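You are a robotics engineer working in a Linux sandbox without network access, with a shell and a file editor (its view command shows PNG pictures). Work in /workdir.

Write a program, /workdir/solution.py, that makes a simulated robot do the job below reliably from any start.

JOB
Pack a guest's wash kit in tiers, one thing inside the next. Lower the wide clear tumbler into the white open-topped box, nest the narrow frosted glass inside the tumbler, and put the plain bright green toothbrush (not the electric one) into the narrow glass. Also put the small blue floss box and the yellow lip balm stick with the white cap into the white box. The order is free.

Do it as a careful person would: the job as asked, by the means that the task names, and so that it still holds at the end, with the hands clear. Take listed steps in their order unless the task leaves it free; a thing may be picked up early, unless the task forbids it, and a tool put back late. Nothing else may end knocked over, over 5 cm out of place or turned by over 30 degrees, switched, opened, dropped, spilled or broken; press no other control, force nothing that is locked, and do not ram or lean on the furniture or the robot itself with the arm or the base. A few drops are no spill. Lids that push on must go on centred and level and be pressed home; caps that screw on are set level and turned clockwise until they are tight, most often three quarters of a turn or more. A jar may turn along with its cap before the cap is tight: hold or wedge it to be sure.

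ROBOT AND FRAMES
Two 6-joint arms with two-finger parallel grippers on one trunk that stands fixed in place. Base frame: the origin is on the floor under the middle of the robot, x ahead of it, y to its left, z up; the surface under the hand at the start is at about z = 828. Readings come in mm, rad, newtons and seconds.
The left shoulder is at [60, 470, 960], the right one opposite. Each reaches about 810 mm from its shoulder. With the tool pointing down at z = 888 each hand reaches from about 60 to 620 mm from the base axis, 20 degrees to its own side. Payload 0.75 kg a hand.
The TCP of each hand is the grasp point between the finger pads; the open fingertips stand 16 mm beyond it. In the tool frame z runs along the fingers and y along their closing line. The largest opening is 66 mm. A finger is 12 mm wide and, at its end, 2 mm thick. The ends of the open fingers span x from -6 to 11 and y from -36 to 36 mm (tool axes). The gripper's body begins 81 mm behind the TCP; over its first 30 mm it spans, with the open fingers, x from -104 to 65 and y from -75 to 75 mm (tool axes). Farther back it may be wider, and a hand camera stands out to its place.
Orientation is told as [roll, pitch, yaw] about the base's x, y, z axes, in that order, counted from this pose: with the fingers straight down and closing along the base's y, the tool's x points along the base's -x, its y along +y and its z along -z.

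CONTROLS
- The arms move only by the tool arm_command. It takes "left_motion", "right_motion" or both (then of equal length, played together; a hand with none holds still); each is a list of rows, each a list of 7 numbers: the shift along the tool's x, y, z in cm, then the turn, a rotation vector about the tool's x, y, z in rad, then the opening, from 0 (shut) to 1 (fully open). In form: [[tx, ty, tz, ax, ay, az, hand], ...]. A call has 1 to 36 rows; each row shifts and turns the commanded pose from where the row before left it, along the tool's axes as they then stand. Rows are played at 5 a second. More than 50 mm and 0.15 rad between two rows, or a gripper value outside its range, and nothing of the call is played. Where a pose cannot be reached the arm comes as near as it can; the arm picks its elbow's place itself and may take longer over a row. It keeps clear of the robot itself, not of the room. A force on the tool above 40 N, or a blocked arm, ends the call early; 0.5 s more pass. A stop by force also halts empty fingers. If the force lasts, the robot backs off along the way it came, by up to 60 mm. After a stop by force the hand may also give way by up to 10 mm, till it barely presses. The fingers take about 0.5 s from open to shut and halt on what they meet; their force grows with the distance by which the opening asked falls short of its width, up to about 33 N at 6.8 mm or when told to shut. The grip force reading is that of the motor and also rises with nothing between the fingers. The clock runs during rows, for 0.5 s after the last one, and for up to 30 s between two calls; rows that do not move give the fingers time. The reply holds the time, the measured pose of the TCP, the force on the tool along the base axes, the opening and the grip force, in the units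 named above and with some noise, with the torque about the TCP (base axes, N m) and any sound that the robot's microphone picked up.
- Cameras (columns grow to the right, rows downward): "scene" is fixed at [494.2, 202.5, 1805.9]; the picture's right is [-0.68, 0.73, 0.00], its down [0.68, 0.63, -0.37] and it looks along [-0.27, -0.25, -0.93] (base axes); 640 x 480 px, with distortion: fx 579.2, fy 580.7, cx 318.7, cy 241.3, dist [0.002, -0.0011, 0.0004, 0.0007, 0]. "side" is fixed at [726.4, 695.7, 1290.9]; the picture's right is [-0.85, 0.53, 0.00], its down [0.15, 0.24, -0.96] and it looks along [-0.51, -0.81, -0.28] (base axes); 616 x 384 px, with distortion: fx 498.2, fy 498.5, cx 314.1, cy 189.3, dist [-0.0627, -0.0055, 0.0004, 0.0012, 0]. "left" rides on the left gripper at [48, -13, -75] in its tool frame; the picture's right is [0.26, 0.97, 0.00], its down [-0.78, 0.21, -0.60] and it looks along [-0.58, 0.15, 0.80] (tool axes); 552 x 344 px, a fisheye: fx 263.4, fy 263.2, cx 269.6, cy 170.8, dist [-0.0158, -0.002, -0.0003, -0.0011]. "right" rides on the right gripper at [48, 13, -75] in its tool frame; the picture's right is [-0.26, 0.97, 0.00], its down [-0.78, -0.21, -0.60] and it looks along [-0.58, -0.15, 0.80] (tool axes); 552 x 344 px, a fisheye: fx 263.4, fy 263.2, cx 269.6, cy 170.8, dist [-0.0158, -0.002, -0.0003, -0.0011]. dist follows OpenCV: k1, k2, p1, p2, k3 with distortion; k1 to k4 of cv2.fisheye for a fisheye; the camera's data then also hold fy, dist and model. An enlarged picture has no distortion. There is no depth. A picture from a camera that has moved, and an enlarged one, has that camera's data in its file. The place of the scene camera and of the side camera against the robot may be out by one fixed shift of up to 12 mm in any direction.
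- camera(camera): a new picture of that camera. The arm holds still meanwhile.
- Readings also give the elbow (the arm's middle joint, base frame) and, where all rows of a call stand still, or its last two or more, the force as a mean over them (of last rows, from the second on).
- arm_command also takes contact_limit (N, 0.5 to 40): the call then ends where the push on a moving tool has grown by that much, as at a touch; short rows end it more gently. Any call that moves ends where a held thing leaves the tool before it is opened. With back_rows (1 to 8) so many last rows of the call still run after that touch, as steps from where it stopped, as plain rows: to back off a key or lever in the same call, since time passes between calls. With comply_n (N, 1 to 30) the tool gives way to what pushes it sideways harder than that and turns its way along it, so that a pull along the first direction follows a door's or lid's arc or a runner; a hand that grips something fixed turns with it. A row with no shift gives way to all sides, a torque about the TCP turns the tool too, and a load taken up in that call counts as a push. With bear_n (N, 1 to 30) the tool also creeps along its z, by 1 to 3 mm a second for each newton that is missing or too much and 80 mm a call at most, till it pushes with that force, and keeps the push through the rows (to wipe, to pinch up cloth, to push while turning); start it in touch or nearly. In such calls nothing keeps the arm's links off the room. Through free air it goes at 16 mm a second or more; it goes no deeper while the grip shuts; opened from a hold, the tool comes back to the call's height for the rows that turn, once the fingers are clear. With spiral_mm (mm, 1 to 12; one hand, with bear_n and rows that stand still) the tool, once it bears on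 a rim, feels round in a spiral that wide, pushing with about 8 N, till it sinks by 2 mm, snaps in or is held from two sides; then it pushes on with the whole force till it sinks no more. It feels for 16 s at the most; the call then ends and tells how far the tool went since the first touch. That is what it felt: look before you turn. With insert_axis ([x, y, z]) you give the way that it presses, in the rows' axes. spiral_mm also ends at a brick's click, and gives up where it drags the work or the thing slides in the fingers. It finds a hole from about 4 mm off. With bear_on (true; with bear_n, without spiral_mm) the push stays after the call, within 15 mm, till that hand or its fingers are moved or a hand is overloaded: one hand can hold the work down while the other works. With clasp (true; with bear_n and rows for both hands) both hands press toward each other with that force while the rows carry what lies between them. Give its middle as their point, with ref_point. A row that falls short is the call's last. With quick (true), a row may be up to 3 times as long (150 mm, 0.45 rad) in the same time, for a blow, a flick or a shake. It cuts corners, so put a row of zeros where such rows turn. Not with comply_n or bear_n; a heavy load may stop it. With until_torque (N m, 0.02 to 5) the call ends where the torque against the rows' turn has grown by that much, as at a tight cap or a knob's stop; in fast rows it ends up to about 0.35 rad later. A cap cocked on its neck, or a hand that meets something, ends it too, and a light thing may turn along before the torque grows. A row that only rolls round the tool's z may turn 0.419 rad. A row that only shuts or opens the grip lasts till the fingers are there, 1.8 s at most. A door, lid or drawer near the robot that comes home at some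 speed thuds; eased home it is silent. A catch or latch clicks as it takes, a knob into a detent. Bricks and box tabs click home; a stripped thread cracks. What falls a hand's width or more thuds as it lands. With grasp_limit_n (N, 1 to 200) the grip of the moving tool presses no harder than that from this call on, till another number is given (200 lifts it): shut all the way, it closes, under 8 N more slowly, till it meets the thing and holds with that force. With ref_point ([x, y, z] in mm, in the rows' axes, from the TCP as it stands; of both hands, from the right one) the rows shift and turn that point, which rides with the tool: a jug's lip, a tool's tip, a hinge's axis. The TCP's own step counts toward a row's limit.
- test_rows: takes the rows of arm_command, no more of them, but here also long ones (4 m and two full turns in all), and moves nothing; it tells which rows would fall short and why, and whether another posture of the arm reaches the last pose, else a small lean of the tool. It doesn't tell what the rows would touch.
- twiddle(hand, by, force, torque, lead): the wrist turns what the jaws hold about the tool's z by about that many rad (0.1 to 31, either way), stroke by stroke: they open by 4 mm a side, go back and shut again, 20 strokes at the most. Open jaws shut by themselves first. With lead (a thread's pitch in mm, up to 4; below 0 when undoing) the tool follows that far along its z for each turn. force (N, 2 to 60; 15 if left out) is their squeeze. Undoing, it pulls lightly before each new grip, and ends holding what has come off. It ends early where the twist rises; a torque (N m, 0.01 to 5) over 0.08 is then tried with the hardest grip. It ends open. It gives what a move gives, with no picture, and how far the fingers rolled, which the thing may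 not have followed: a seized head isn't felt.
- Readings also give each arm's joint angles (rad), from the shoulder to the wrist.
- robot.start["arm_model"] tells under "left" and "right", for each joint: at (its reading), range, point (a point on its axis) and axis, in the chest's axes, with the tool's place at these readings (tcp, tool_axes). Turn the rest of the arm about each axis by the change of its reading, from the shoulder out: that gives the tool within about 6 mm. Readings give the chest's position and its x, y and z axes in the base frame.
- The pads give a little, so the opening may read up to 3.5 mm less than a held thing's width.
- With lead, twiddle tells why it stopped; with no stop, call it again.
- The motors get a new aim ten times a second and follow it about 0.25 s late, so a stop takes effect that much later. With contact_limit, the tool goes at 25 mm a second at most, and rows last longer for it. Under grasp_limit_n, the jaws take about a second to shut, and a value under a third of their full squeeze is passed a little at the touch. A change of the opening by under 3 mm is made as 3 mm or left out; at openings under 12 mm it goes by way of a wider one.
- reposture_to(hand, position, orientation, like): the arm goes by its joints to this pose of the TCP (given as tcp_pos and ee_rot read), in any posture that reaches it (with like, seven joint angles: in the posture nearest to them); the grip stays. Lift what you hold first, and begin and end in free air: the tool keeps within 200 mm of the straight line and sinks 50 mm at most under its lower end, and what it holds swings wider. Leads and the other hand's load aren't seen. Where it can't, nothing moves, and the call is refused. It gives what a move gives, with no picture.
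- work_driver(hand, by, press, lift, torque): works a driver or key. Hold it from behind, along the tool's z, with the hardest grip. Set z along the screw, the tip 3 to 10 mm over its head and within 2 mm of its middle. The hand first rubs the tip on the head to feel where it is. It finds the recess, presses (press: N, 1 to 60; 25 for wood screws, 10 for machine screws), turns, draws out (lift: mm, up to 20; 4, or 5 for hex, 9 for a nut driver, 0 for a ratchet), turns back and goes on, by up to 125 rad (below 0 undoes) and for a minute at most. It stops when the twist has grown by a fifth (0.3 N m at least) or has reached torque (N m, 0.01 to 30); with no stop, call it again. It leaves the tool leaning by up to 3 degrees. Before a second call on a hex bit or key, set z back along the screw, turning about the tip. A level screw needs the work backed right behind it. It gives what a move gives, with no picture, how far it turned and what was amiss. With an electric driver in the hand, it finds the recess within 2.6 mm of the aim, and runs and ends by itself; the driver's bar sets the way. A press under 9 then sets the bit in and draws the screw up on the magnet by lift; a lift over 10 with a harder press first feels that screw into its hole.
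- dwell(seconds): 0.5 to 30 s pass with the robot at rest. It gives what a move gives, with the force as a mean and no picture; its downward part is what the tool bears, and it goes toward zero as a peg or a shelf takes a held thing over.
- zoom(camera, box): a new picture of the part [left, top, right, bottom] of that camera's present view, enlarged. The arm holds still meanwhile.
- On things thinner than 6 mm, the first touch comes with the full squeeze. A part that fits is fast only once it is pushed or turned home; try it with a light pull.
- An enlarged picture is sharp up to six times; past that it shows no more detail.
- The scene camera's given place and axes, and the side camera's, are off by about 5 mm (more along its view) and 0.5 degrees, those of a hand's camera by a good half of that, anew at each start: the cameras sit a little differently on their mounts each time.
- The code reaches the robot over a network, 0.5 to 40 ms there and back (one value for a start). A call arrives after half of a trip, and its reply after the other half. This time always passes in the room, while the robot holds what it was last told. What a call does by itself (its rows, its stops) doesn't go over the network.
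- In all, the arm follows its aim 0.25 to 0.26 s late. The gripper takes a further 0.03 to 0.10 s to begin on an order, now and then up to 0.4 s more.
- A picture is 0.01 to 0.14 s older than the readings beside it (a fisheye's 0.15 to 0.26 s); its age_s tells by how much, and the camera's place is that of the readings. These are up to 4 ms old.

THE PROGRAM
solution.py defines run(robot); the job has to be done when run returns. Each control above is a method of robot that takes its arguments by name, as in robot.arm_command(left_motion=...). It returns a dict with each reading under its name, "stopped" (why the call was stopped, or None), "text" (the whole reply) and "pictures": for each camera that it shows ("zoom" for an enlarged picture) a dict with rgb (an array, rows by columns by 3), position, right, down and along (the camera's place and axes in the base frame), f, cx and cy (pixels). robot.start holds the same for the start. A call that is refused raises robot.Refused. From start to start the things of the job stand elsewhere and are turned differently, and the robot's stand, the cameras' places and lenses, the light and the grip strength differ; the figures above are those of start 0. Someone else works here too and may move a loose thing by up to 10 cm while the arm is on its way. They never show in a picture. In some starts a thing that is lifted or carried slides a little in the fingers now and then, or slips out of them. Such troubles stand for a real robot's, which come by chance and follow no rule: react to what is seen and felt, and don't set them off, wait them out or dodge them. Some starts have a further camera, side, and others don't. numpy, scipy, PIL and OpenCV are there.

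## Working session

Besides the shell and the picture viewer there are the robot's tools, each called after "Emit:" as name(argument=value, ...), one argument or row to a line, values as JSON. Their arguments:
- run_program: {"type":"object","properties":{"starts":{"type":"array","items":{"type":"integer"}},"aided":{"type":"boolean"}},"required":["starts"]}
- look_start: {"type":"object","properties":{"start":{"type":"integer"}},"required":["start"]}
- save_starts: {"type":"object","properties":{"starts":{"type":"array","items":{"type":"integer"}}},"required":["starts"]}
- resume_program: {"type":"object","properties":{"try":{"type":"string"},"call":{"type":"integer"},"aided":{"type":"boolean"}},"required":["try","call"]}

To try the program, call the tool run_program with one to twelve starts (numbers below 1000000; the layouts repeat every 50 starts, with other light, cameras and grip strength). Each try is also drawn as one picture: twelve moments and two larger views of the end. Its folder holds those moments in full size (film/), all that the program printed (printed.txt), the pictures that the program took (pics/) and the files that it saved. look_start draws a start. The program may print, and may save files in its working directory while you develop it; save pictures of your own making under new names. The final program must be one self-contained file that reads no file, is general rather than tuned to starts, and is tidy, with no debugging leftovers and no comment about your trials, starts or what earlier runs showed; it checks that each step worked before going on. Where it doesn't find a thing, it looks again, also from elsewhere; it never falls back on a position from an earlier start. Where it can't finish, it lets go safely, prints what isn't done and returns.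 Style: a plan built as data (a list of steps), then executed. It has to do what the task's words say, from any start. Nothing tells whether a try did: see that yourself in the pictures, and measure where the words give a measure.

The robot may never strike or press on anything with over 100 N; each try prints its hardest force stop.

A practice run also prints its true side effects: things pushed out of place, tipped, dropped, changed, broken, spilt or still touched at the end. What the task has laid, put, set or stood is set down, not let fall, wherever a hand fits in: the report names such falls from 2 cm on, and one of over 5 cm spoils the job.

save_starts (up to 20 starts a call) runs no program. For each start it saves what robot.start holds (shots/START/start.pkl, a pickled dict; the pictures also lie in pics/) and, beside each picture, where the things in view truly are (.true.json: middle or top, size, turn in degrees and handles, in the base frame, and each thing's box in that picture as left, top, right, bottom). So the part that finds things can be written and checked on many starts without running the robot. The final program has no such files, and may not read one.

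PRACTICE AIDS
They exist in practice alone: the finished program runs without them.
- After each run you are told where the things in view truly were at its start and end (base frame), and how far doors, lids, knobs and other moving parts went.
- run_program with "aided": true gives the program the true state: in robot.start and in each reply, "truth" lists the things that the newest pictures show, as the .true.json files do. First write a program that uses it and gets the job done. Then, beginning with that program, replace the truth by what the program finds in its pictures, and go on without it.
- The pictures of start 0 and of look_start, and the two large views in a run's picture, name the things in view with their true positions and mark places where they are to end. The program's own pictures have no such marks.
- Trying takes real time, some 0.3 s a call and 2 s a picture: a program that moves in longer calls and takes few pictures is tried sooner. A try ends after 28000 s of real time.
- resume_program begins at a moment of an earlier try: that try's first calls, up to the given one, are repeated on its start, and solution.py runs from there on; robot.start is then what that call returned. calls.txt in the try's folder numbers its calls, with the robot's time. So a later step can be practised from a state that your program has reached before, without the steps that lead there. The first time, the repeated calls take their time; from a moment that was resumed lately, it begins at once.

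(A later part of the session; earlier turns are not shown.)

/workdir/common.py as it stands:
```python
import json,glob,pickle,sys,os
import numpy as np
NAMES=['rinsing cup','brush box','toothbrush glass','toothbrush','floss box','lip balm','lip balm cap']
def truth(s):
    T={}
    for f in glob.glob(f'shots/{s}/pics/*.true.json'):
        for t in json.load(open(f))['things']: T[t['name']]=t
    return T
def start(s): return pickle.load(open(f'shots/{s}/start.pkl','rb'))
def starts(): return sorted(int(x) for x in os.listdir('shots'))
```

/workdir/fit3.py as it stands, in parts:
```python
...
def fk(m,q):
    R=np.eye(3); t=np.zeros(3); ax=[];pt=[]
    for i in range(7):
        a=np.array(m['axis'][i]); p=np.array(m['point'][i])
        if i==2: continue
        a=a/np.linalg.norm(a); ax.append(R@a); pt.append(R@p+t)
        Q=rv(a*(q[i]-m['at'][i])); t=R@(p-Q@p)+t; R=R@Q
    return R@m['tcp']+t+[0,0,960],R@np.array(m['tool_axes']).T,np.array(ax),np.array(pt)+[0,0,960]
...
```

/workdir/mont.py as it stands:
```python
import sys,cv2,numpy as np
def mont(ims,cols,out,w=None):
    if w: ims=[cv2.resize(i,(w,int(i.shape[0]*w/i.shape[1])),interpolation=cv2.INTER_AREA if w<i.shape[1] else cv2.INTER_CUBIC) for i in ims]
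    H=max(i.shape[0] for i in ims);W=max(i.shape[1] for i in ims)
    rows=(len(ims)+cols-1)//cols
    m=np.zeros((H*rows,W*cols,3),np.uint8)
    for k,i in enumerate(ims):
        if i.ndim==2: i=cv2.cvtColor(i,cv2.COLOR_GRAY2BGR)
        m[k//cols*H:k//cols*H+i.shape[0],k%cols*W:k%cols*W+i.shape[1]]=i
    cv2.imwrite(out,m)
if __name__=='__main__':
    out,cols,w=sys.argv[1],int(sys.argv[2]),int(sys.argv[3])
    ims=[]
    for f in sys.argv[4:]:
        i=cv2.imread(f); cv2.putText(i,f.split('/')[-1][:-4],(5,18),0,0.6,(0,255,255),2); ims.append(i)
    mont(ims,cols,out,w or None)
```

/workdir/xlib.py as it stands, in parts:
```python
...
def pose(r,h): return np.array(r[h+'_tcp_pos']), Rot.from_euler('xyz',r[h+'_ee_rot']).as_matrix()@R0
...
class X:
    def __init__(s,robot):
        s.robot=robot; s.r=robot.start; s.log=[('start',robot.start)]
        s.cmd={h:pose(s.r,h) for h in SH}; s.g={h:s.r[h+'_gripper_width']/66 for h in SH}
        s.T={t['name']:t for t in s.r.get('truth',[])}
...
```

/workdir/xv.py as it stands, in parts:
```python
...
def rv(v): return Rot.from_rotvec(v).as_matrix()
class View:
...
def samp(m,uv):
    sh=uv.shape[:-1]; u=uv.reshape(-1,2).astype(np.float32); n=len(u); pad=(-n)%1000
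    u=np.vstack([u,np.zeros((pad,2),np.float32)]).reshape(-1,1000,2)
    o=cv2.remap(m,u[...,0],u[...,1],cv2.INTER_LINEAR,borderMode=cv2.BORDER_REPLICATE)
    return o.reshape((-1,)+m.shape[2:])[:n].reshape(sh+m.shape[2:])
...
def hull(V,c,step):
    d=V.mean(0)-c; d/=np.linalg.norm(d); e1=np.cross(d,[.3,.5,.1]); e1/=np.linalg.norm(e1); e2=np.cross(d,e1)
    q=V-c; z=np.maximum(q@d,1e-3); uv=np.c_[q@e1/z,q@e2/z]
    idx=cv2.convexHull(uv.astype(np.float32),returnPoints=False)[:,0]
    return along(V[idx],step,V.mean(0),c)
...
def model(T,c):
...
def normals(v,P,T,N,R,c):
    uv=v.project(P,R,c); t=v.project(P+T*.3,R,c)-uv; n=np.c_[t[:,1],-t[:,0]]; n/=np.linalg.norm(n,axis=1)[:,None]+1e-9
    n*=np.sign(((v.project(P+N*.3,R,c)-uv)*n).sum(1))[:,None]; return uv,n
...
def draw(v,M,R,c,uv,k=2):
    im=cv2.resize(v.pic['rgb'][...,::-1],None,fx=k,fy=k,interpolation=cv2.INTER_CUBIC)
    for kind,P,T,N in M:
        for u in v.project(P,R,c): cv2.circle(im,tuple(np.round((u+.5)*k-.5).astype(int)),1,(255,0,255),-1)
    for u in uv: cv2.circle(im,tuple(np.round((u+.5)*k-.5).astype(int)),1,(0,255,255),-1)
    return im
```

```bash
cd /workdir && python3 - <<'E'
from common import *
from xv import *
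from fit3 import fk
from mont import mont
rec=pickle.load(open('runs/006_start0/rec.pkl','rb')); M=start(0)['arm_model']['left']
def dq(q,p1,R1):
    p,R,ax,pt=fk(M,q); J=np.vstack([np.cross(ax,p-pt).T,ax.T]); return J
for i,(p,R,q,(pm,Rm),F,t,st) in enumerate(rec[:200]):
    if not(i<100 and i%1==0 and (i<24 or 43<=i<76)): continue
    J=dq(np.array(q),p,R); e=np.r_[pm-p,Rot.from_matrix(Rm@R.T).as_rotvec()]
    print(i,p,'e',e[:3].round(1),'dq mrad',(np.linalg.solve(J,e)*1000).round(0),'q',np.delete(q,2))
E_=np.array([np.linalg.solve(dq(np.array(q),p,R),np.r_[pm-p,Rot.from_matrix(Rm@R.T).as_rotvec()]) for p,R,q,(pm,Rm),F,t,st in rec])*1000
for k in range(3): print(np.percentile(E_[k*100:k*100+100],[0,5,95,100],axis=0).round(0))
L=pickle.load(open('runs/006_start0/log.pkl','rb'))
ims=[]
for t,r in L:
    if t=='zoom':
        pic=r['pictures']['zoom']; v=View(pic); p,R=np.array(last['left_tcp_pos']),None
        im=(255*(pic['rgb'][...,::-1]/255.)**.55).astype(np.uint8); im=cv2.resize(im,None,fx=1.5,fy=1.5,interpolation=cv2.INTER_CUBIC)
        print('px/mm',1.5*pic['f']/((p-v.c)@v.R[2]))
        ims.append(im[:,150:-150].copy())
    if t=='go': last=r
mont(ims[:4]+[ims[4]],3,'v/a.png')
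E
```

```text
0 [ 400.  200. 1040.] e [-2.1  0.   8.1] dq mrad [  2. -16.  -5.   2.   6.   3.] q [ 0.679  0.182  1.382 -0.01   1.478  0.157]
1 [ 405.  200. 1040.] e [-3.1  0.4  2.9] dq mrad [  3. -14.  10.   1.  -2.   3.] q [ 0.674  0.197  1.375 -0.01   1.478  0.148]
2 [ 410.  200. 1040.] e [-2.2  0.5  2.5] dq mrad [  2. -11.   7.   1.  -1.   0.] q [ 0.663  0.215  1.353 -0.01   1.484  0.138]
3 [ 415.  200. 1040.] e [-2.7  0.1  2.6] dq mrad [  3. -11.   7.   1.  -0.   1.] q [ 0.658  0.229  1.333 -0.01   1.491  0.133]
4 [ 420.  200. 1040.] e [-2.5  0.5  2.3] dq mrad [  2. -11.   8.   1.  -1.   1.] q [ 0.649  0.241  1.314 -0.009  1.496  0.126]
5 [ 425.  200. 1040.] e [-3.1  0.6  2.3] dq mrad [  2. -13.  12.   1.  -2.   2.] q [ 0.644  0.255  1.297 -0.009  1.501  0.12 ]
6 [ 425.  200. 1040.] e [-2.9  0.6  2.4] dq mrad [  2. -13.  10.   1.  -2.   2.] q [ 0.644  0.255  1.295 -0.009  1.501  0.119]
7 [ 425.  200. 1040.] e [-2.7  0.5  2.5] dq mrad [  2. -13.  11.   1.  -4.   2.] q [ 0.644  0.255  1.295 -0.009  1.501  0.119]
8 [ 420.  200. 1040.] e [1.3 0.9 0.8] dq mrad [-4.  3. -7.  2.  5. -4.] q [ 0.644  0.257  1.3   -0.009  1.501  0.12 ]
9 [ 415.  200. 1040.] e [ 2.4  0.3 -5.1] dq mrad [ -5.  18. -10.   2.   8.  -4.] q [ 0.649  0.257  1.318 -0.009  1.496  0.126]
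10 [ 410.  200. 1040.] e [ 3.2 -0.5 -9.8] dq mrad [-5. 28. -9.  4.  5. -8.] q [ 0.656  0.253  1.339 -0.009  1.489  0.133]
11 [ 405.  200. 1040.] e [ 3.1 -0.9 -9.6] dq mrad [-4. 27. -8.  4.  3. -6.] q [ 0.665  0.237  1.358 -0.009  1.482  0.14 ]
12 [ 400.  200. 1040.] e [ 2.9 -0.7 -9.9] dq mrad [-5. 27. -7.  4.  3. -7.] q [ 0.672  0.223  1.379 -0.009  1.477  0.147]
13 [ 395.  200. 1040.] e [ 2.9 -1.  -7.9] dq mrad [ -4.  26. -12.   4.   7.  -5.] q [ 0.681  0.209  1.395 -0.009  1.475  0.155]
14 [ 390.  200. 1040.] e [ 2.7 -1.2 -8.5] dq mrad [-4. 26. -9.  4.  5. -5.] q [ 0.688  0.195  1.414 -0.01   1.47   0.164]
15 [ 385.  200. 1040.] e [ 2.2 -1.1 -8. ] dq mrad [-3. 25. -8.  4.  5. -5.] q [ 0.696  0.182  1.433 -0.01   1.464  0.171]
16 [ 380.  200. 1040.] e [ 2.7 -0.8 -7.6] dq mrad [ -5.  25. -10.   4.   7.  -6.] q [ 0.703  0.168  1.45  -0.012  1.461  0.178]
17 [ 380.  200. 1040.] e [ 2.5 -0.7 -7.6] dq mrad [-5. 24. -9.  4.  6. -6.] q [ 0.703  0.168  1.45  -0.012  1.461  0.178]
18 [ 385.  200. 1040.] e [-2.3 -0.3 -7.6] dq mrad [ 2.  9. 12.  4. -1.  1.] q [ 0.703  0.168  1.45  -0.012  1.459  0.178]
19 [ 390.  200. 1040.] e [-2.9  0.2 -2.8] dq mrad [ 3. -3. 13.  2. -3.  2.] q [ 0.695  0.168  1.436 -0.012  1.461  0.169]
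20 [ 395.  200. 1040.] e [-2.5  0.3  2.7] dq mrad [  2. -11.   6.   3.   1.   1.] q [ 0.688  0.173  1.41  -0.012  1.468  0.162]
21 [ 400.  200. 1040.] e [-2.3  0.7  3.1] dq mrad [  2. -12.   7.   1.  -1.   1.] q [ 0.679  0.185  1.393 -0.012  1.473  0.155]
22 [ 400.  205. 1040.] e [-0.3 -1.4  2.3] dq mrad [ 2.  1. -9.  2.  6.  1.] q [ 0.67   0.185  1.395 -0.012  1.473  0.145]
23 [ 400.  210. 1040.] e [ 0.1 -1.7 -2.8] dq mrad [ 2. 10. -5.  1.  3.  1.] q [ 0.661  0.185  1.41  -0.01   1.468  0.136]
43 [ 400.  200. 1045.] e [  0.2  -1.5 -13.4] dq mrad [ 2. 24. 10.  1. -7.  2.] q [ 0.679  0.22   1.379 -0.012  1.484  0.155]
44 [ 400.  200. 1050.] e [ -0.3  -0.9 -14.5] dq mrad [ 2. 23. 15.  0. -8.  2.] q [ 0.679  0.22   1.368 -0.012  1.499  0.154]
45 [ 400.  200. 1055.] e [  0.1  -1.  -13.5] dq mrad [ 1. 23. 12.  0. -6.  1.] q [ 0.679  0.218  1.349 -0.012  1.515  0.154]
46 [ 400.  200. 1060.] e [  0.2  -1.  -11.6] dq mrad [ 2. 19. 10. -0. -5.  2.] q [ 0.679  0.218  1.326 -0.012  1.538  0.154]
47 [ 400.  200. 1065.] e [  0.3  -1.  -11.6] dq mrad [ 1. 19. 11.  2. -6.  0.] q [ 0.679  0.218  1.311 -0.012  1.552  0.154]
48 [ 400.  200. 1065.] e [  0.3  -1.  -11.2] dq mrad [ 1. 19. 10.  2. -4.  0.] q [ 0.679  0.218  1.309 -0.012  1.553  0.154]
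49 [ 400.  200. 1065.] e [  0.4  -1.  -11.1] dq mrad [ 0. 19. 10.  2. -5.  0.] q [ 0.677  0.218  1.309 -0.012  1.553  0.154]
50 [ 400.  200. 1060.] e [ 1.1 -1.8 -6.3] dq mrad [ 1. 19. -6.  1.  5.  1.] q [ 0.677  0.218  1.311 -0.012  1.546  0.154]
51 [ 400.  200. 1055.] e [ 0.9 -1.4 -8.1] dq mrad [ 1. 20. -3.  1.  4.  1.] q [ 0.677  0.216  1.332 -0.012  1.527  0.154]
52 [ 400.  200. 1050.] e [ 1.2 -1.7 -6.8] dq mrad [ 1. 21. -7.  1.  6.  1.] q [ 0.677  0.216  1.346 -0.012  1.513  0.154]
53 [ 400.  200. 1045.] e [ 1.2 -1.5 -6.8] dq mrad [ 1. 21. -7.  1.  6.  0.] q [ 0.677  0.216  1.363 -0.012  1.496  0.154]
54 [ 400.  200. 1040.] e [ 0.8 -1.3 -7.4] dq mrad [ 1. 19. -3.  1.  3.  0.] q [ 0.677  0.216  1.381 -0.012  1.478  0.154]
55 [ 400.  200. 1035.] e [ 1.4 -1.7 -5.2] dq mrad [  1.  20. -11.   0.   8.   1.] q [ 0.677  0.216  1.391 -0.012  1.464  0.154]
56 [ 400.  200. 1030.] e [ 1.4 -1.1 -6.2] dq mrad [-0. 19. -7.  1.  5.  0.] q [ 0.677  0.216  1.41  -0.012  1.447  0.152]
57 [ 400.  200. 1025.] e [ 1.6 -1.1 -5.2] dq mrad [ -2.  19. -10.   3.   7.  -1.] q [ 0.677  0.216  1.424 -0.012  1.429  0.152]
58 [ 400.  200. 1020.] e [ 0.9 -0.7 -5.6] dq mrad [-1. 17. -5.  3.  5. -1.] q [ 0.677  0.216  1.443 -0.012  1.412  0.154]
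59 [ 400.  200. 1020.] e [ 0.8 -0.6 -5.8] dq mrad [-1. 16. -4.  3.  4. -1.] q [ 0.675  0.216  1.445 -0.012  1.412  0.154]
60 [ 400.  200. 1025.] e [ -0.1   0.1 -10.5] dq mrad [-1. 19.  8.  2. -3. -1.] q [ 0.675  0.216  1.443 -0.012  1.419  0.154]
61 [ 400.  200. 1030.] e [ -0.1   0.3 -10.3] dq mrad [-1. 18.  8.  2. -2. -1.] q [ 0.675  0.215  1.428 -0.012  1.438  0.152]
62 [ 400.  200. 1035.] e [  0.1   0.2 -10.6] dq mrad [-1. 18.  9.  2. -4. -2.] q [ 0.675  0.215  1.412 -0.012  1.452  0.152]
63 [ 400.  200. 1040.] e [ 0.6 -0.1 -9.8] dq mrad [-1. 18.  6.  1. -3. -2.] q [ 0.675  0.215  1.393 -0.012  1.47   0.152]
64 [ 400.  200. 1040.] e [-0.2 -1.4 -9.1] dq mrad [ 3. 19.  2. -0.  1.  5.] q [0.672 0.215 1.391 0.003 1.471 0.148]
65 [ 400.  200. 1040.] e [ 0.  -1.2 -8.8] dq mrad [ 3. 19.  1. -1.  2.  5.] q [0.663 0.213 1.391 0.021 1.47  0.138]
66 [ 400.  200. 1040.] e [-0.2 -1.8 -8.6] dq mrad [ 5. 21. -3. -3.  6.  9.] q [0.656 0.213 1.391 0.04  1.47  0.131]
67 [ 400.  200. 1040.] e [ 0.7 -0.9 -8.3] dq mrad [ 1. 23. -6.  0.  9.  7.] q [0.646 0.213 1.391 0.059 1.47  0.119]
68 [ 400.  200. 1040.] e [ 2.1 -0.2 -8.2] dq mrad [-5. 22. -4.  6.  3. -0.] q [0.646 0.213 1.393 0.047 1.464 0.122]
69 [ 400.  200. 1040.] e [ 1.8 -0.5 -8.2] dq mrad [-6. 20. -1. 10. -0. -3.] q [0.654 0.213 1.391 0.033 1.464 0.129]
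70 [ 400.  200. 1040.] e [ 0.6  0.2 -8.2] dq mrad [-4. 18.  1.  7.  3. -3.] q [0.665 0.213 1.391 0.012 1.471 0.14 ]
71 [ 400.  200. 1040.] e [ 0.4 -0.1 -8. ] dq mrad [-3. 15.  4.  5. -1. -3.] q [ 0.674  0.213  1.391 -0.009  1.471  0.15 ]
72 [ 400.  200. 1040.] e [ 0.6  0.  -7.8] dq mrad [-5. 14.  6.  9. -4. -6.] q [ 0.681  0.213  1.389 -0.021  1.473  0.157]
73 [ 400.  200. 1040.] e [-0.6  0.1 -7.3] dq mrad [-1. 11.  8.  3. -2. -2.] q [ 0.693  0.213  1.389 -0.045  1.478  0.169]
74 [ 400.  200. 1040.] e [-0.6 -0.6 -7.1] dq mrad [ 4. 13.  5. -4.  0.  2.] q [ 0.689  0.211  1.388 -0.035  1.478  0.166]
75 [ 400.  200. 1040.] e [-0.3 -1.2 -6.6] dq mrad [ 2. 15.  1.  1.  2.  3.] q [ 0.679  0.211  1.388 -0.012  1.477  0.157]
[[ -6. -16. -13.  -4.  -9. -12.]
 [ -5. -13. -10.  -0.  -8.  -7.]
 [  3.  28.  14.   6.   8.   5.]
 [  5.  30.  16.  10.  14.   9.]]
[[ -5. -14. -14.  -5. -10.  -8.]
 [ -4. -12. -12.  -3.  -7.  -5.]
 [  4.  37.  18.   7.  10.   9.]
 [  5.  39.  22.  11.  14.  10.]]
[[ -8. -17.  -9.  -2. -12. -13.]
 [ -7. -16.  -8.   2.  -7.  -9.]
 [  3.  15.  15.   7.   6.   4.]
 [  6.  19.  17.  11.   9.   5.]]
px/mm 2.4879271308984072
px/mm 2.4845379643449372
px/mm 2.489478952830141
px/mm 2.483968159415166
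px/mm 2.482222600650902
```

View /workdir/v/a.png

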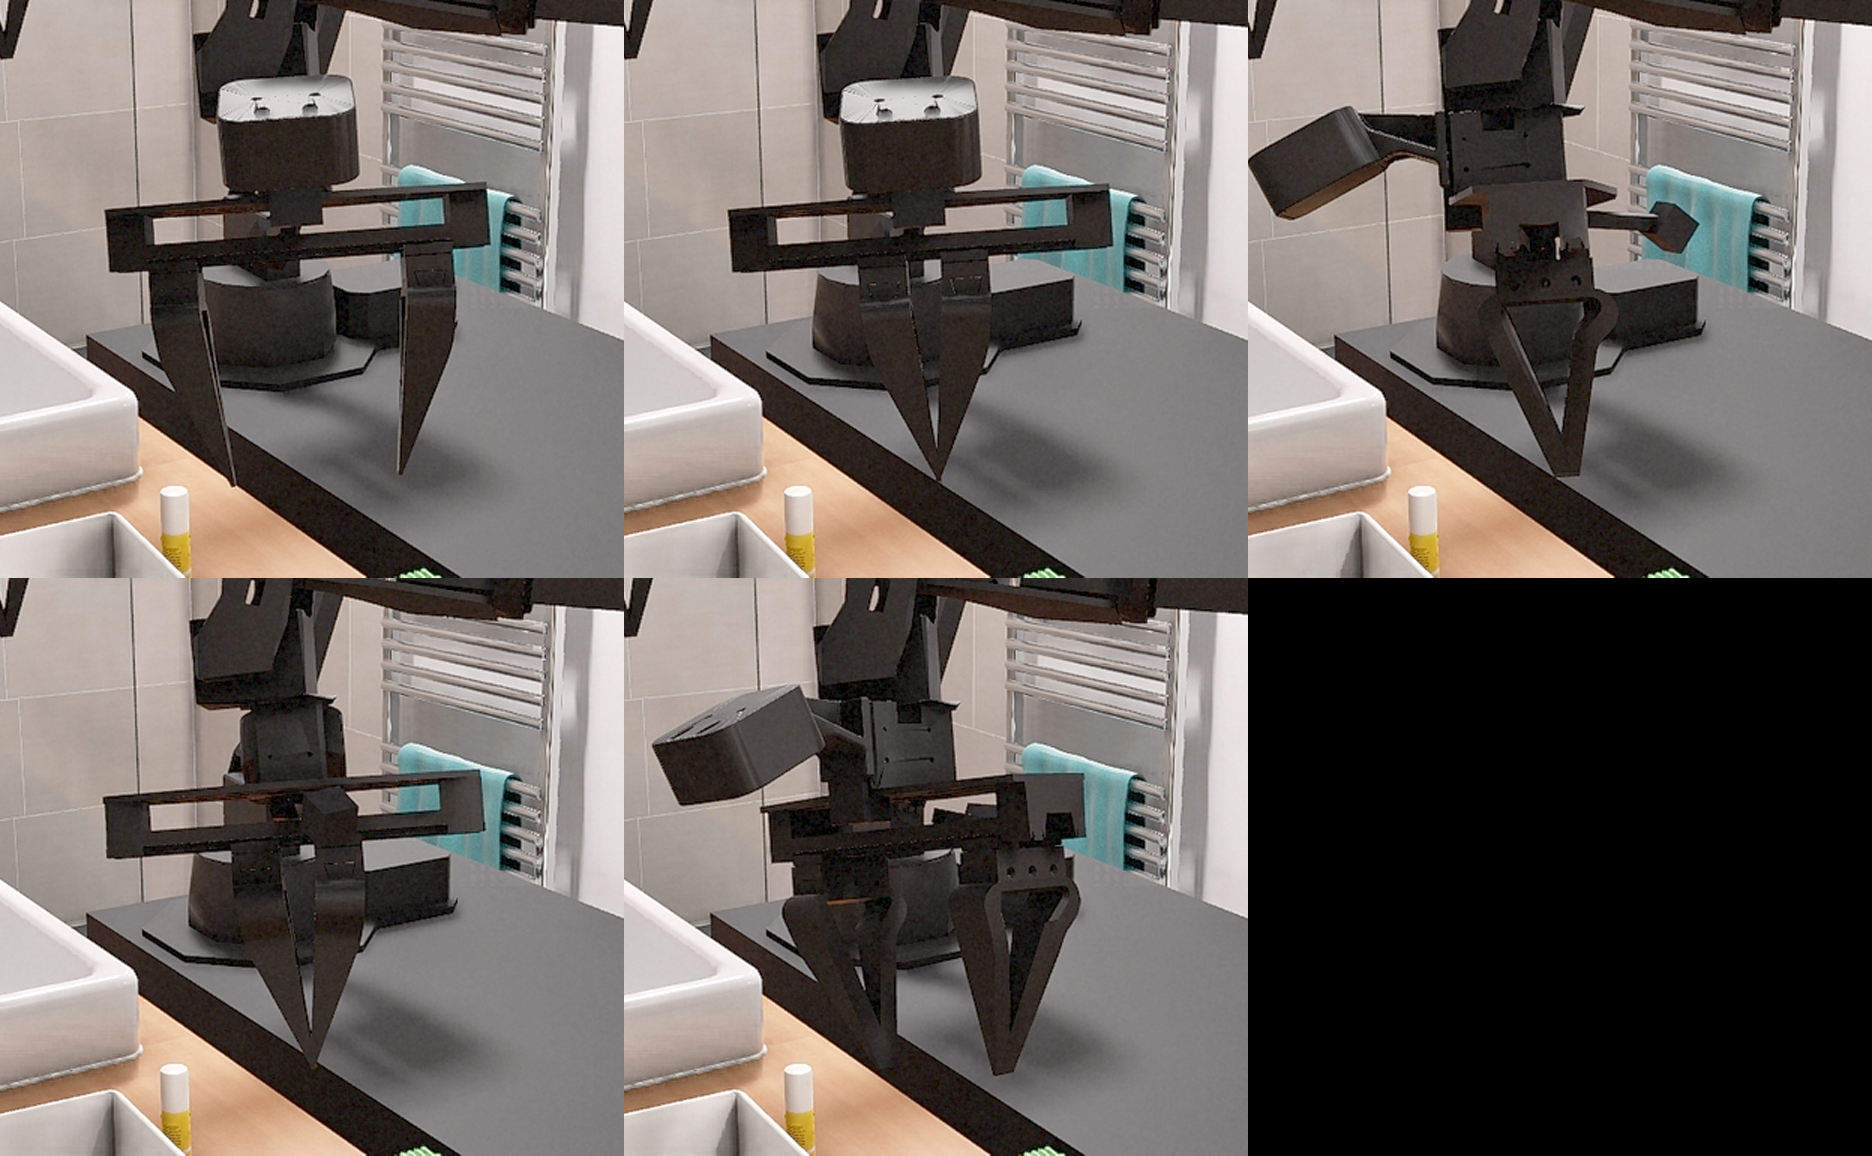

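```bash
mkdir -p /workdir/src && cd /workdir && cat > src/p1_geometry.py <<'E'
"""Pack a wash kit: floss, lip balm and tumbler into the box, glass into the tumbler, brush into the glass.

Things are found by fitting their outlines to the pictures. The same fits calibrate the scene camera and
both arms. Grips and paths are chosen against a model of the hand. Lengths are in mm, angles in rad.
"""
import itertools
from dataclasses import dataclass, field

import cv2
import numpy as np
from scipy.spatial.transform import Rotation

X, Y, Z = range(3)
DEG = np.pi / 180
COUNTER = 828.0
HANDS = ("left", "right")


class Trouble(Exception):
    """A step did not work as planned."""


# ---------------------------------------------------------------- poses (4 x 4, may be stacked)

def shift(x=0.0, y=0.0, z=0.0):
    x, y, z = np.broadcast_arrays(x, y, z)
    T = np.zeros(x.shape + (4, 4)) + np.eye(4)
    T[..., 0, 3], T[..., 1, 3], T[..., 2, 3] = x, y, z
    return T


def spin(axis, angle):
    angle = np.asarray(angle, float)
    T = np.zeros(angle.shape + (4, 4)) + np.eye(4)
    i, j = (axis + 1) % 3, (axis + 2) % 3
    T[..., i, i] = T[..., j, j] = np.cos(angle)
    T[..., j, i], T[..., i, j] = np.sin(angle), -np.sin(angle)
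    return T


def nudge(step):
    """The pose for a shift and a rotation vector."""
    step = np.asarray(step, float)
    T = shift(step[..., 0], step[..., 1], step[..., 2])
    T[..., :3, :3] = Rotation.from_rotvec(step[..., 3:].reshape(-1, 3)).as_matrix().reshape(T.shape[:-2] + (3, 3))
    return T


def step_of(T):
    """The shift and the rotation vector of a pose."""
    turn = Rotation.from_matrix(T[..., :3, :3].reshape(-1, 3, 3)).as_rotvec().reshape(T.shape[:-2] + (3,))
    return np.concatenate([T[..., :3, 3], turn], -1)


def invert(T):
    out = np.zeros_like(T)
    out[..., :3, :3] = np.swapaxes(T[..., :3, :3], -1, -2)
    out[..., :3, 3] = -np.einsum("...ij,...j->...i", out[..., :3, :3], T[..., :3, 3])
    out[..., 3, 3] = 1
    return out


def apply(T, points):
    return points @ np.swapaxes(T[..., :3, :3], -1, -2) + T[..., None, :3, 3]


def flat(place):
    """The pose for (x, y, yaw)."""
    place = np.asarray(place, float)
    return shift(place[..., 0], place[..., 1]) @ spin(Z, place[..., 2])


def place_of(T):
    return np.stack([T[..., 0, 3], T[..., 1, 3], np.arctan2(T[..., 1, 0], T[..., 0, 0])], -1)


def blend(A, B, share):
    """Poses on the straight way from A to B."""
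    return A @ nudge(np.multiply.outer(share, step_of(invert(A) @ B)))


def pointing(yaw, lean=0.0):
    """The tool pointing down, turned by yaw, with its fingers leant toward where the hand camera looks."""
    return spin(Z, yaw) @ spin(Y, np.pi - np.asarray(lean, float))


def unit(v):
    return v / (np.linalg.norm(v, axis=-1, keepdims=True) + 1e-12)


def wrap(angle):
    return (angle + np.pi) % (2 * np.pi) - np.pi


def combos(*axes):
    """All combinations of the values, as one array for each axis."""
    return [a.ravel() for a in np.meshgrid(*[np.asarray(a, float) for a in axes], indexing="ij")]


class Kinematics:
    """Joints: azimuth, upper arm from the vertical, elbow bend, forearm roll, wrist pitch, wrist roll."""

    LOW = np.array([-2.0, -0.9, 0.42, -1.7, 0.3, -2.85])
    HIGH = np.array([2.0, 1.33, 2.4, 1.7, 2.08, 2.85])

    def __init__(self, model, chest):
        points = np.array(model["point"])
        self.shoulder = points[1] + chest
        self.upper = np.linalg.norm(points[3] - points[1])
        self.fore = np.linalg.norm(points[5] - points[3])
        self.hand = np.linalg.norm(model["tcp"] - points[5])

    def forward(self, q):
        az, up, bend, twist, pitch, roll = np.moveaxis(q, -1, 0)
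        return (shift(*self.shoulder) @ spin(Z, az) @ spin(Y, up) @ shift(z=self.upper) @ spin(Y, bend)
                @ shift(z=self.fore) @ spin(Z, twist) @ spin(Y, pitch) @ spin(Z, roll) @ shift(z=self.hand))

    def inverse(self, T):
        d = T[..., :3, 3] - self.hand * T[..., :3, 2] - self.shoulder
        az = np.arctan2(d[..., 1], d[..., 0])
        cosine = ((d ** 2).sum(-1) - self.upper ** 2 - self.fore ** 2) / (2 * self.upper * self.fore)
        bend = np.arccos(np.clip(cosine, -1, 1))
        up = (np.arctan2(np.hypot(d[..., 0], d[..., 1]), d[..., 2])
              - np.arctan2(self.fore * np.sin(bend), self.upper + self.fore * np.cos(bend)))
        M = spin(Y, -up - bend) @ spin(Z, -az) @ T
        return np.stack([az, up, bend, np.arctan2(M[..., 1, 2], M[..., 0, 2]), np.arccos(np.clip(M[..., 2, 2], -1, 1)),
                         np.arctan2(M[..., 2, 1], -M[..., 2, 0])], -1)

    def slack(self, q):
        """How far the joints are from their working limits; below 0 the pose is out of reach."""
        return np.minimum(q - self.LOW, self.HIGH - q).min(-1)

    def lever(self, q):
        """How far the wrist stands out from the shoulder and from the elbow, in metres."""
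        fore = self.fore * np.sin(q[..., 1] + q[..., 2])
        return (self.upper * np.sin(q[..., 1]) + fore) / 1000, fore / 1000
E
cat > tipfit.py <<'E'
from common import *
from xv import *
from xlib import pose
from mont import mont
from scipy.optimize import least_squares
np.set_printoptions(linewidth=200,suppress=True)
def wedge(a,g,side):
    x0,x1,sx0,sx1,yi,th,si,so,z=a; V=[]
    for s in(0,40):
        for x in(x0-sx0*s,x1+sx1*s):
            for y in(yi+si*s,yi+th+so*s): V.append([x,side*(g/2+y),z-s])
    return np.array(V)
def cont(a,g,c):
    o=[]
    for side in(-1,1):
        P,T,N=hull(wedge(a,g,side),c,1.); k=P[:,2]>a[8]-30; o.append((P[k],T[k],N[k]))
    return [np.concatenate(x) for x in zip(*o)]
data=[]
def add(pic,r,h,key):
    v=View(pic); p,R=pose(r,h); v.c=R.T@(v.c-p); v.R=v.R@R; v.l=v.rgb.max(2); data.append((v,r[h+'_gripper_width'],key))
for s in starts():
    d=start(s)
    for h in('left','right'): add(d['pictures'][h],d,h,(s,h))
for run,s in(('003_start0',0),('006_start0',0)):
    for e in pickle.load(open(f'runs/{run}/log.pkl','rb')):
        r=e[1] if isinstance(e,tuple) else e
        if 'left' in r.get('pictures',{}) and len(r['pictures'])==1 and r['left_gripper_width']>5: add(r['pictures']['left'],r,'left',(s,'left'))
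print(data[0][0].c,data[1][0].c,data[5][0].c)
keys=sorted({d[2] for d in data}); D={k:np.zeros(6) for k in keys}
a=np.array([-3.5,7.5,.3,.28,0,1.5,.08,.42,16.])
def cam(v,d): return v.R@rv(d[3:]).T,v.c+d[:3]
def find(v,g,d,L):
    R,c=cam(v,d); P,T,N=cont(a,g,c); uv,n=normals(v,P,T,N,R,c); s=np.arange(-L-3,L+3.01,.5)
    l=samp(v.l,uv[:,None]+n[:,None]*s[None,:,None]); resp=(l[:,7:-5]-l[:,5:-7])*(l[:,:-12]<50)
    j=np.clip(resp.argmax(1),1,resp.shape[1]-2); i=np.arange(len(j)); A,B,C=resp[i,j-1],resp[i,j],resp[i,j+1]
    off=s[6:-6][j]+np.clip(.25*(A-C)/np.minimum(A-2*B+C,-1e-6),-.5,.5); ok=B>10
    return P[ok],(uv+n*off[:,None])[ok],n[ok]
def dist(v,g,d,a,uv):
    R,c=cam(v,d); out=[]
    for side in(-1,1):
        V=wedge(a,g,side); q=(V-c)@R.T; idx=cv2.convexHull((q[:,:2]/q[:,2:]).astype(np.float32),returnPoints=False)[:,0]
        A=q[idx]; Nn=np.cross(A,np.roll(A,-1,0)); Nn/=np.linalg.norm(Nn,axis=1)[:,None]; Nn*=-np.sign(Nn@q.mean(0))[:,None]
        out.append((uv@Nn.T).max(1)*263)
    return np.minimum(*out)
def rays(v,uv):
    p=v.pic; x=(uv-[p['cx'],p['cy']])/[p['f'],p['fy']]; td=np.linalg.norm(x,axis=1); th=td.copy(); k=p['dist']
    for i in range(5): t2=th*th; th=td/(1+t2*(k[0]+t2*(k[1]+t2*(k[2]+t2*k[3]))))
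    return np.c_[x/td[:,None]*np.sin(th)[:,None],np.cos(th)]
sig=np.r_[[2.]*3,[.004]*3]
for L in(16,10,6,3,2,2):
    E=[rays(v,find(v,g,D[k],L)[1]) for v,g,k in data]
    for it in range(3):
        n=9+6*len(keys); H=np.zeros((n,n)); b=np.zeros(n); rs=[]
        for (v,g,k),uv in zip(data,E):
            x=np.r_[a,D[k]]; f=lambda x:dist(v,g,x[9:],x[:9],uv); r=f(x); J=np.stack([(f(x+np.eye(15)[i]*1e-5)-r)/1e-5 for i in range(15)],1)
            w=1/(1+(r/(L*.25))**2); ix=np.r_[0:9,9+6*keys.index(k)+np.arange(6)]
            H[np.ix_(ix,ix)]+=J.T@(J*w[:,None]); b[ix]+=J.T@(w*r); rs.append(np.median(abs(r)))
        pr=np.r_[np.array([1,1,100,100,1,1,100,100,1])*(1e4 if L>10 else 1),np.tile(1/sig**2,len(keys))]; x=np.r_[np.zeros(9),np.concatenate([D[k] for k in keys])]
        dx=-np.linalg.solve(H+np.diag(pr),b+pr*x); a=a+dx[:9]
        for i,k in enumerate(keys): D[k]=D[k]+dx[9+6*i:15+6*i]
    A=np.array(list(D.values()))
    print(L,a.round(3),np.median(rs).round(2),np.max(rs).round(2),A.mean(0).round(3),A.std(0).round(4))
print(D[(9,'left')],D[(9,'right')],D[(3,'left')],D[(3,'right')], np.abs(A).max(0))
ims=[]
for v,g,k in data[:3]+[data[81]]:
    R,c=cam(v,D[k]); ims.append(draw(v,[('x',*cont(a,g,c))],R,c,[],3)[200:650,400:1300].copy())
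mont(ims,2,'v/a.png')
E
python3 tipfit.py
```

```text
Traceback (most recent call last):
  File "/workdir/tipfit.py", line 27, in <module>
    if 'left' in r.get('pictures',{}) and len(r['pictures'])==1 and r['left_gripper_width']>5: add(r['pictures']['left'],r,'left',(s,'left'))
                                                                    ~^^^^^^^^^^^^^^^^^^^^^^
KeyError: 'left_gripper_width'
```

```bash
cd /workdir && python3 - <<'E'
import pickle
L=pickle.load(open('runs/006_start0/log.pkl','rb'))
for t,r in L[1:6]: print(t,list(r.keys())[:6],r['text'][:100].replace('\n','|'))
E
sed -i "s/^        if 'left' in r.get('pictures',{}) and len.*/        if 'left_gripper_width' in r: last=r\n        if 'left' in r.get('pictures',{}) and len(r['pictures'])==1 and last['left_gripper_width']>5: add(r['pictures']['left'],last,'left',(s,'left'))/" tipfit.py; python3 tipfit.py
```

```text
go ['stopped', 'text', 'clock', 'left_tcp_pos', 'left_ee_rot', 'left_contact_force'] clock: 223.1|left_tcp_pos: [417.4, 203.3, 1091.2]|left_ee_rot: [0.0, -0.307, 1.012]|left_contact_for
go ['stopped', 'text', 'clock', 'left_tcp_pos', 'left_ee_rot', 'left_contact_force'] clock: 224.6|left_tcp_pos: [420.1, 200.4, 1057.5]|left_ee_rot: [0.014, -0.316, 1.014]|left_contact_f
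zoom ['stopped', 'text', '2.08 times; it has an f, cx and cy of its own', 'pictures'] 2.08 times; it has an f, cx and cy of its own
cam ['stopped', 'text', 'taken', 'pictures'] taken
go ['stopped', 'text', 'clock', 'left_tcp_pos', 'left_ee_rot', 'left_contact_force'] clock: 225.9|left_tcp_pos: [417.7, 201.2, 1090.0]|left_ee_rot: [-0.004, -0.307, 1.021]|left_contact_
[ 48.89501383 -13.57451388 -74.6564143 ] [ 47.37427292  13.05649391 -75.61842522] [ 48.47689718  12.02216778 -75.36980776]
16 [-3.285  7.289  0.3    0.212  0.111  1.456  0.081  0.405 15.992] 0.22 1.36 [-0.85   0.011  0.636 -0.001 -0.003 -0.   ] [2.735  1.7947 3.3045 0.003  0.0019 0.0026]
10 [-1.496  8.368  0.353  0.197 -0.023  1.731  0.095  0.441 15.394] 0.11 1.45 [ 0.002  0.016 -0.004 -0.001  0.    -0.   ] [2.7843 1.817  3.2705 0.0022 0.0016 0.0025]
6 [-1.506  8.362  0.349  0.197 -0.02   1.736  0.094  0.439 15.394] 0.11 1.45 [-0.     0.01   0.    -0.001 -0.    -0.   ] [2.7817 1.8053 3.2688 0.0022 0.0016 0.0025]
3 [-1.487  8.363  0.347  0.199 -0.03   1.748  0.093  0.433 15.387] 0.11 1.55 [-0.001  0.016  0.001 -0.001  0.    -0.   ] [2.7754 1.7961 3.2643 0.002  0.0015 0.0025]
2 [-1.424  8.418  0.347  0.199 -0.07   1.72   0.093  0.433 15.279] 0.11 1.63 [-0.002  0.02   0.002 -0.     0.     0.   ] [2.7682 1.7853 3.2542 0.0019 0.0014 0.0024]
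2 [-1.41   8.434  0.347  0.199 -0.079  1.707  0.093  0.434 15.251] 0.1 1.61 [-0.     0.021  0.    -0.     0.     0.   ] [2.7672 1.7845 3.251  0.0019 0.0014 0.0024]
[-2.91397364 -2.83118239 -1.06259038 -0.00051347 -0.0004383   0.00251997] [ 0.69040767  0.69418094  1.42741969  0.00159448  0.00088803 -0.00247311] [-1.8325487  -2.59551859  1.51702849  0.00260235 -0.00103094 -0.00266557] [-6.25395965 -2.5421996   9.80580187  0.00092822 -0.00128852  0.0004917 ] [6.6583712  4.82886196 9.80580187 0.00590333 0.00397475 0.00603068]
```

```bash
cd /workdir && python3 - <<'E'
from common import *
from xv import *
from xlib import pose
np.set_printoptions(linewidth=200,suppress=True,precision=3)
L=pickle.load(open('runs/005_start9/log.pkl','rb'))
o={'left':[],'right':[]}
for t,r in L:
    if t=='go': last=r
    if t=='cam':
        h=list(r['pictures'])[0]
        if h=='scene': continue
        v=View(r['pictures'][h]); p,R=pose(last,h); o[h].append(np.r_[R.T@(v.c-p),(v.R@R).ravel()])
for h in o: print(h,np.mean(o[h],0),np.std(o[h],0))
for h in o:
    A=[]
    for s in starts():
        d=start(s); v=View(d['pictures'][h]); p,R=pose(d,h); A.append(np.r_[R.T@(v.c-p),(v.R@R).ravel()])
    print(h,np.mean(A,0),np.std(A,0))
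print([(start(s)['pictures']['left']['f'],start(s)['pictures']['scene']['f'],start(s)['pictures']['scene']['rgb'].shape) for s in range(5)])
E
```

```text
left [ 47.755 -13.381 -74.604   0.256   0.967   0.     -0.775   0.206  -0.597  -0.577   0.153   0.802] [0.599 0.426 0.345 0.001 0.    0.001 0.    0.001 0.001 0.001 0.001 0.   ]
right [ 47.069  12.371 -75.186  -0.255   0.967   0.     -0.776  -0.205  -0.596  -0.576  -0.152   0.803] [0.301 0.494 0.227 0.001 0.    0.001 0.    0.    0.001 0.001 0.001 0.   ]
left [ 48.007 -12.738 -74.743   0.256   0.967   0.     -0.776   0.206  -0.597  -0.577   0.153   0.803] [0.708 0.643 0.447 0.001 0.    0.001 0.001 0.001 0.001 0.001 0.001 0.001]
right [ 48.361  12.815 -75.552  -0.256   0.967   0.     -0.776  -0.205  -0.597  -0.577  -0.153   0.802] [0.601 0.517 0.182 0.001 0.    0.001 0.001 0.001 0.001 0.001 0.001 0.001]
[(263.4, 579.2, (480, 640, 3)), (263.4, 641.3, (480, 640, 3)), (263.4, 586.5, (480, 640, 3)), (263.4, 641.3, (480, 640, 3)), (263.4, 507.6, (480, 640, 3))]
```

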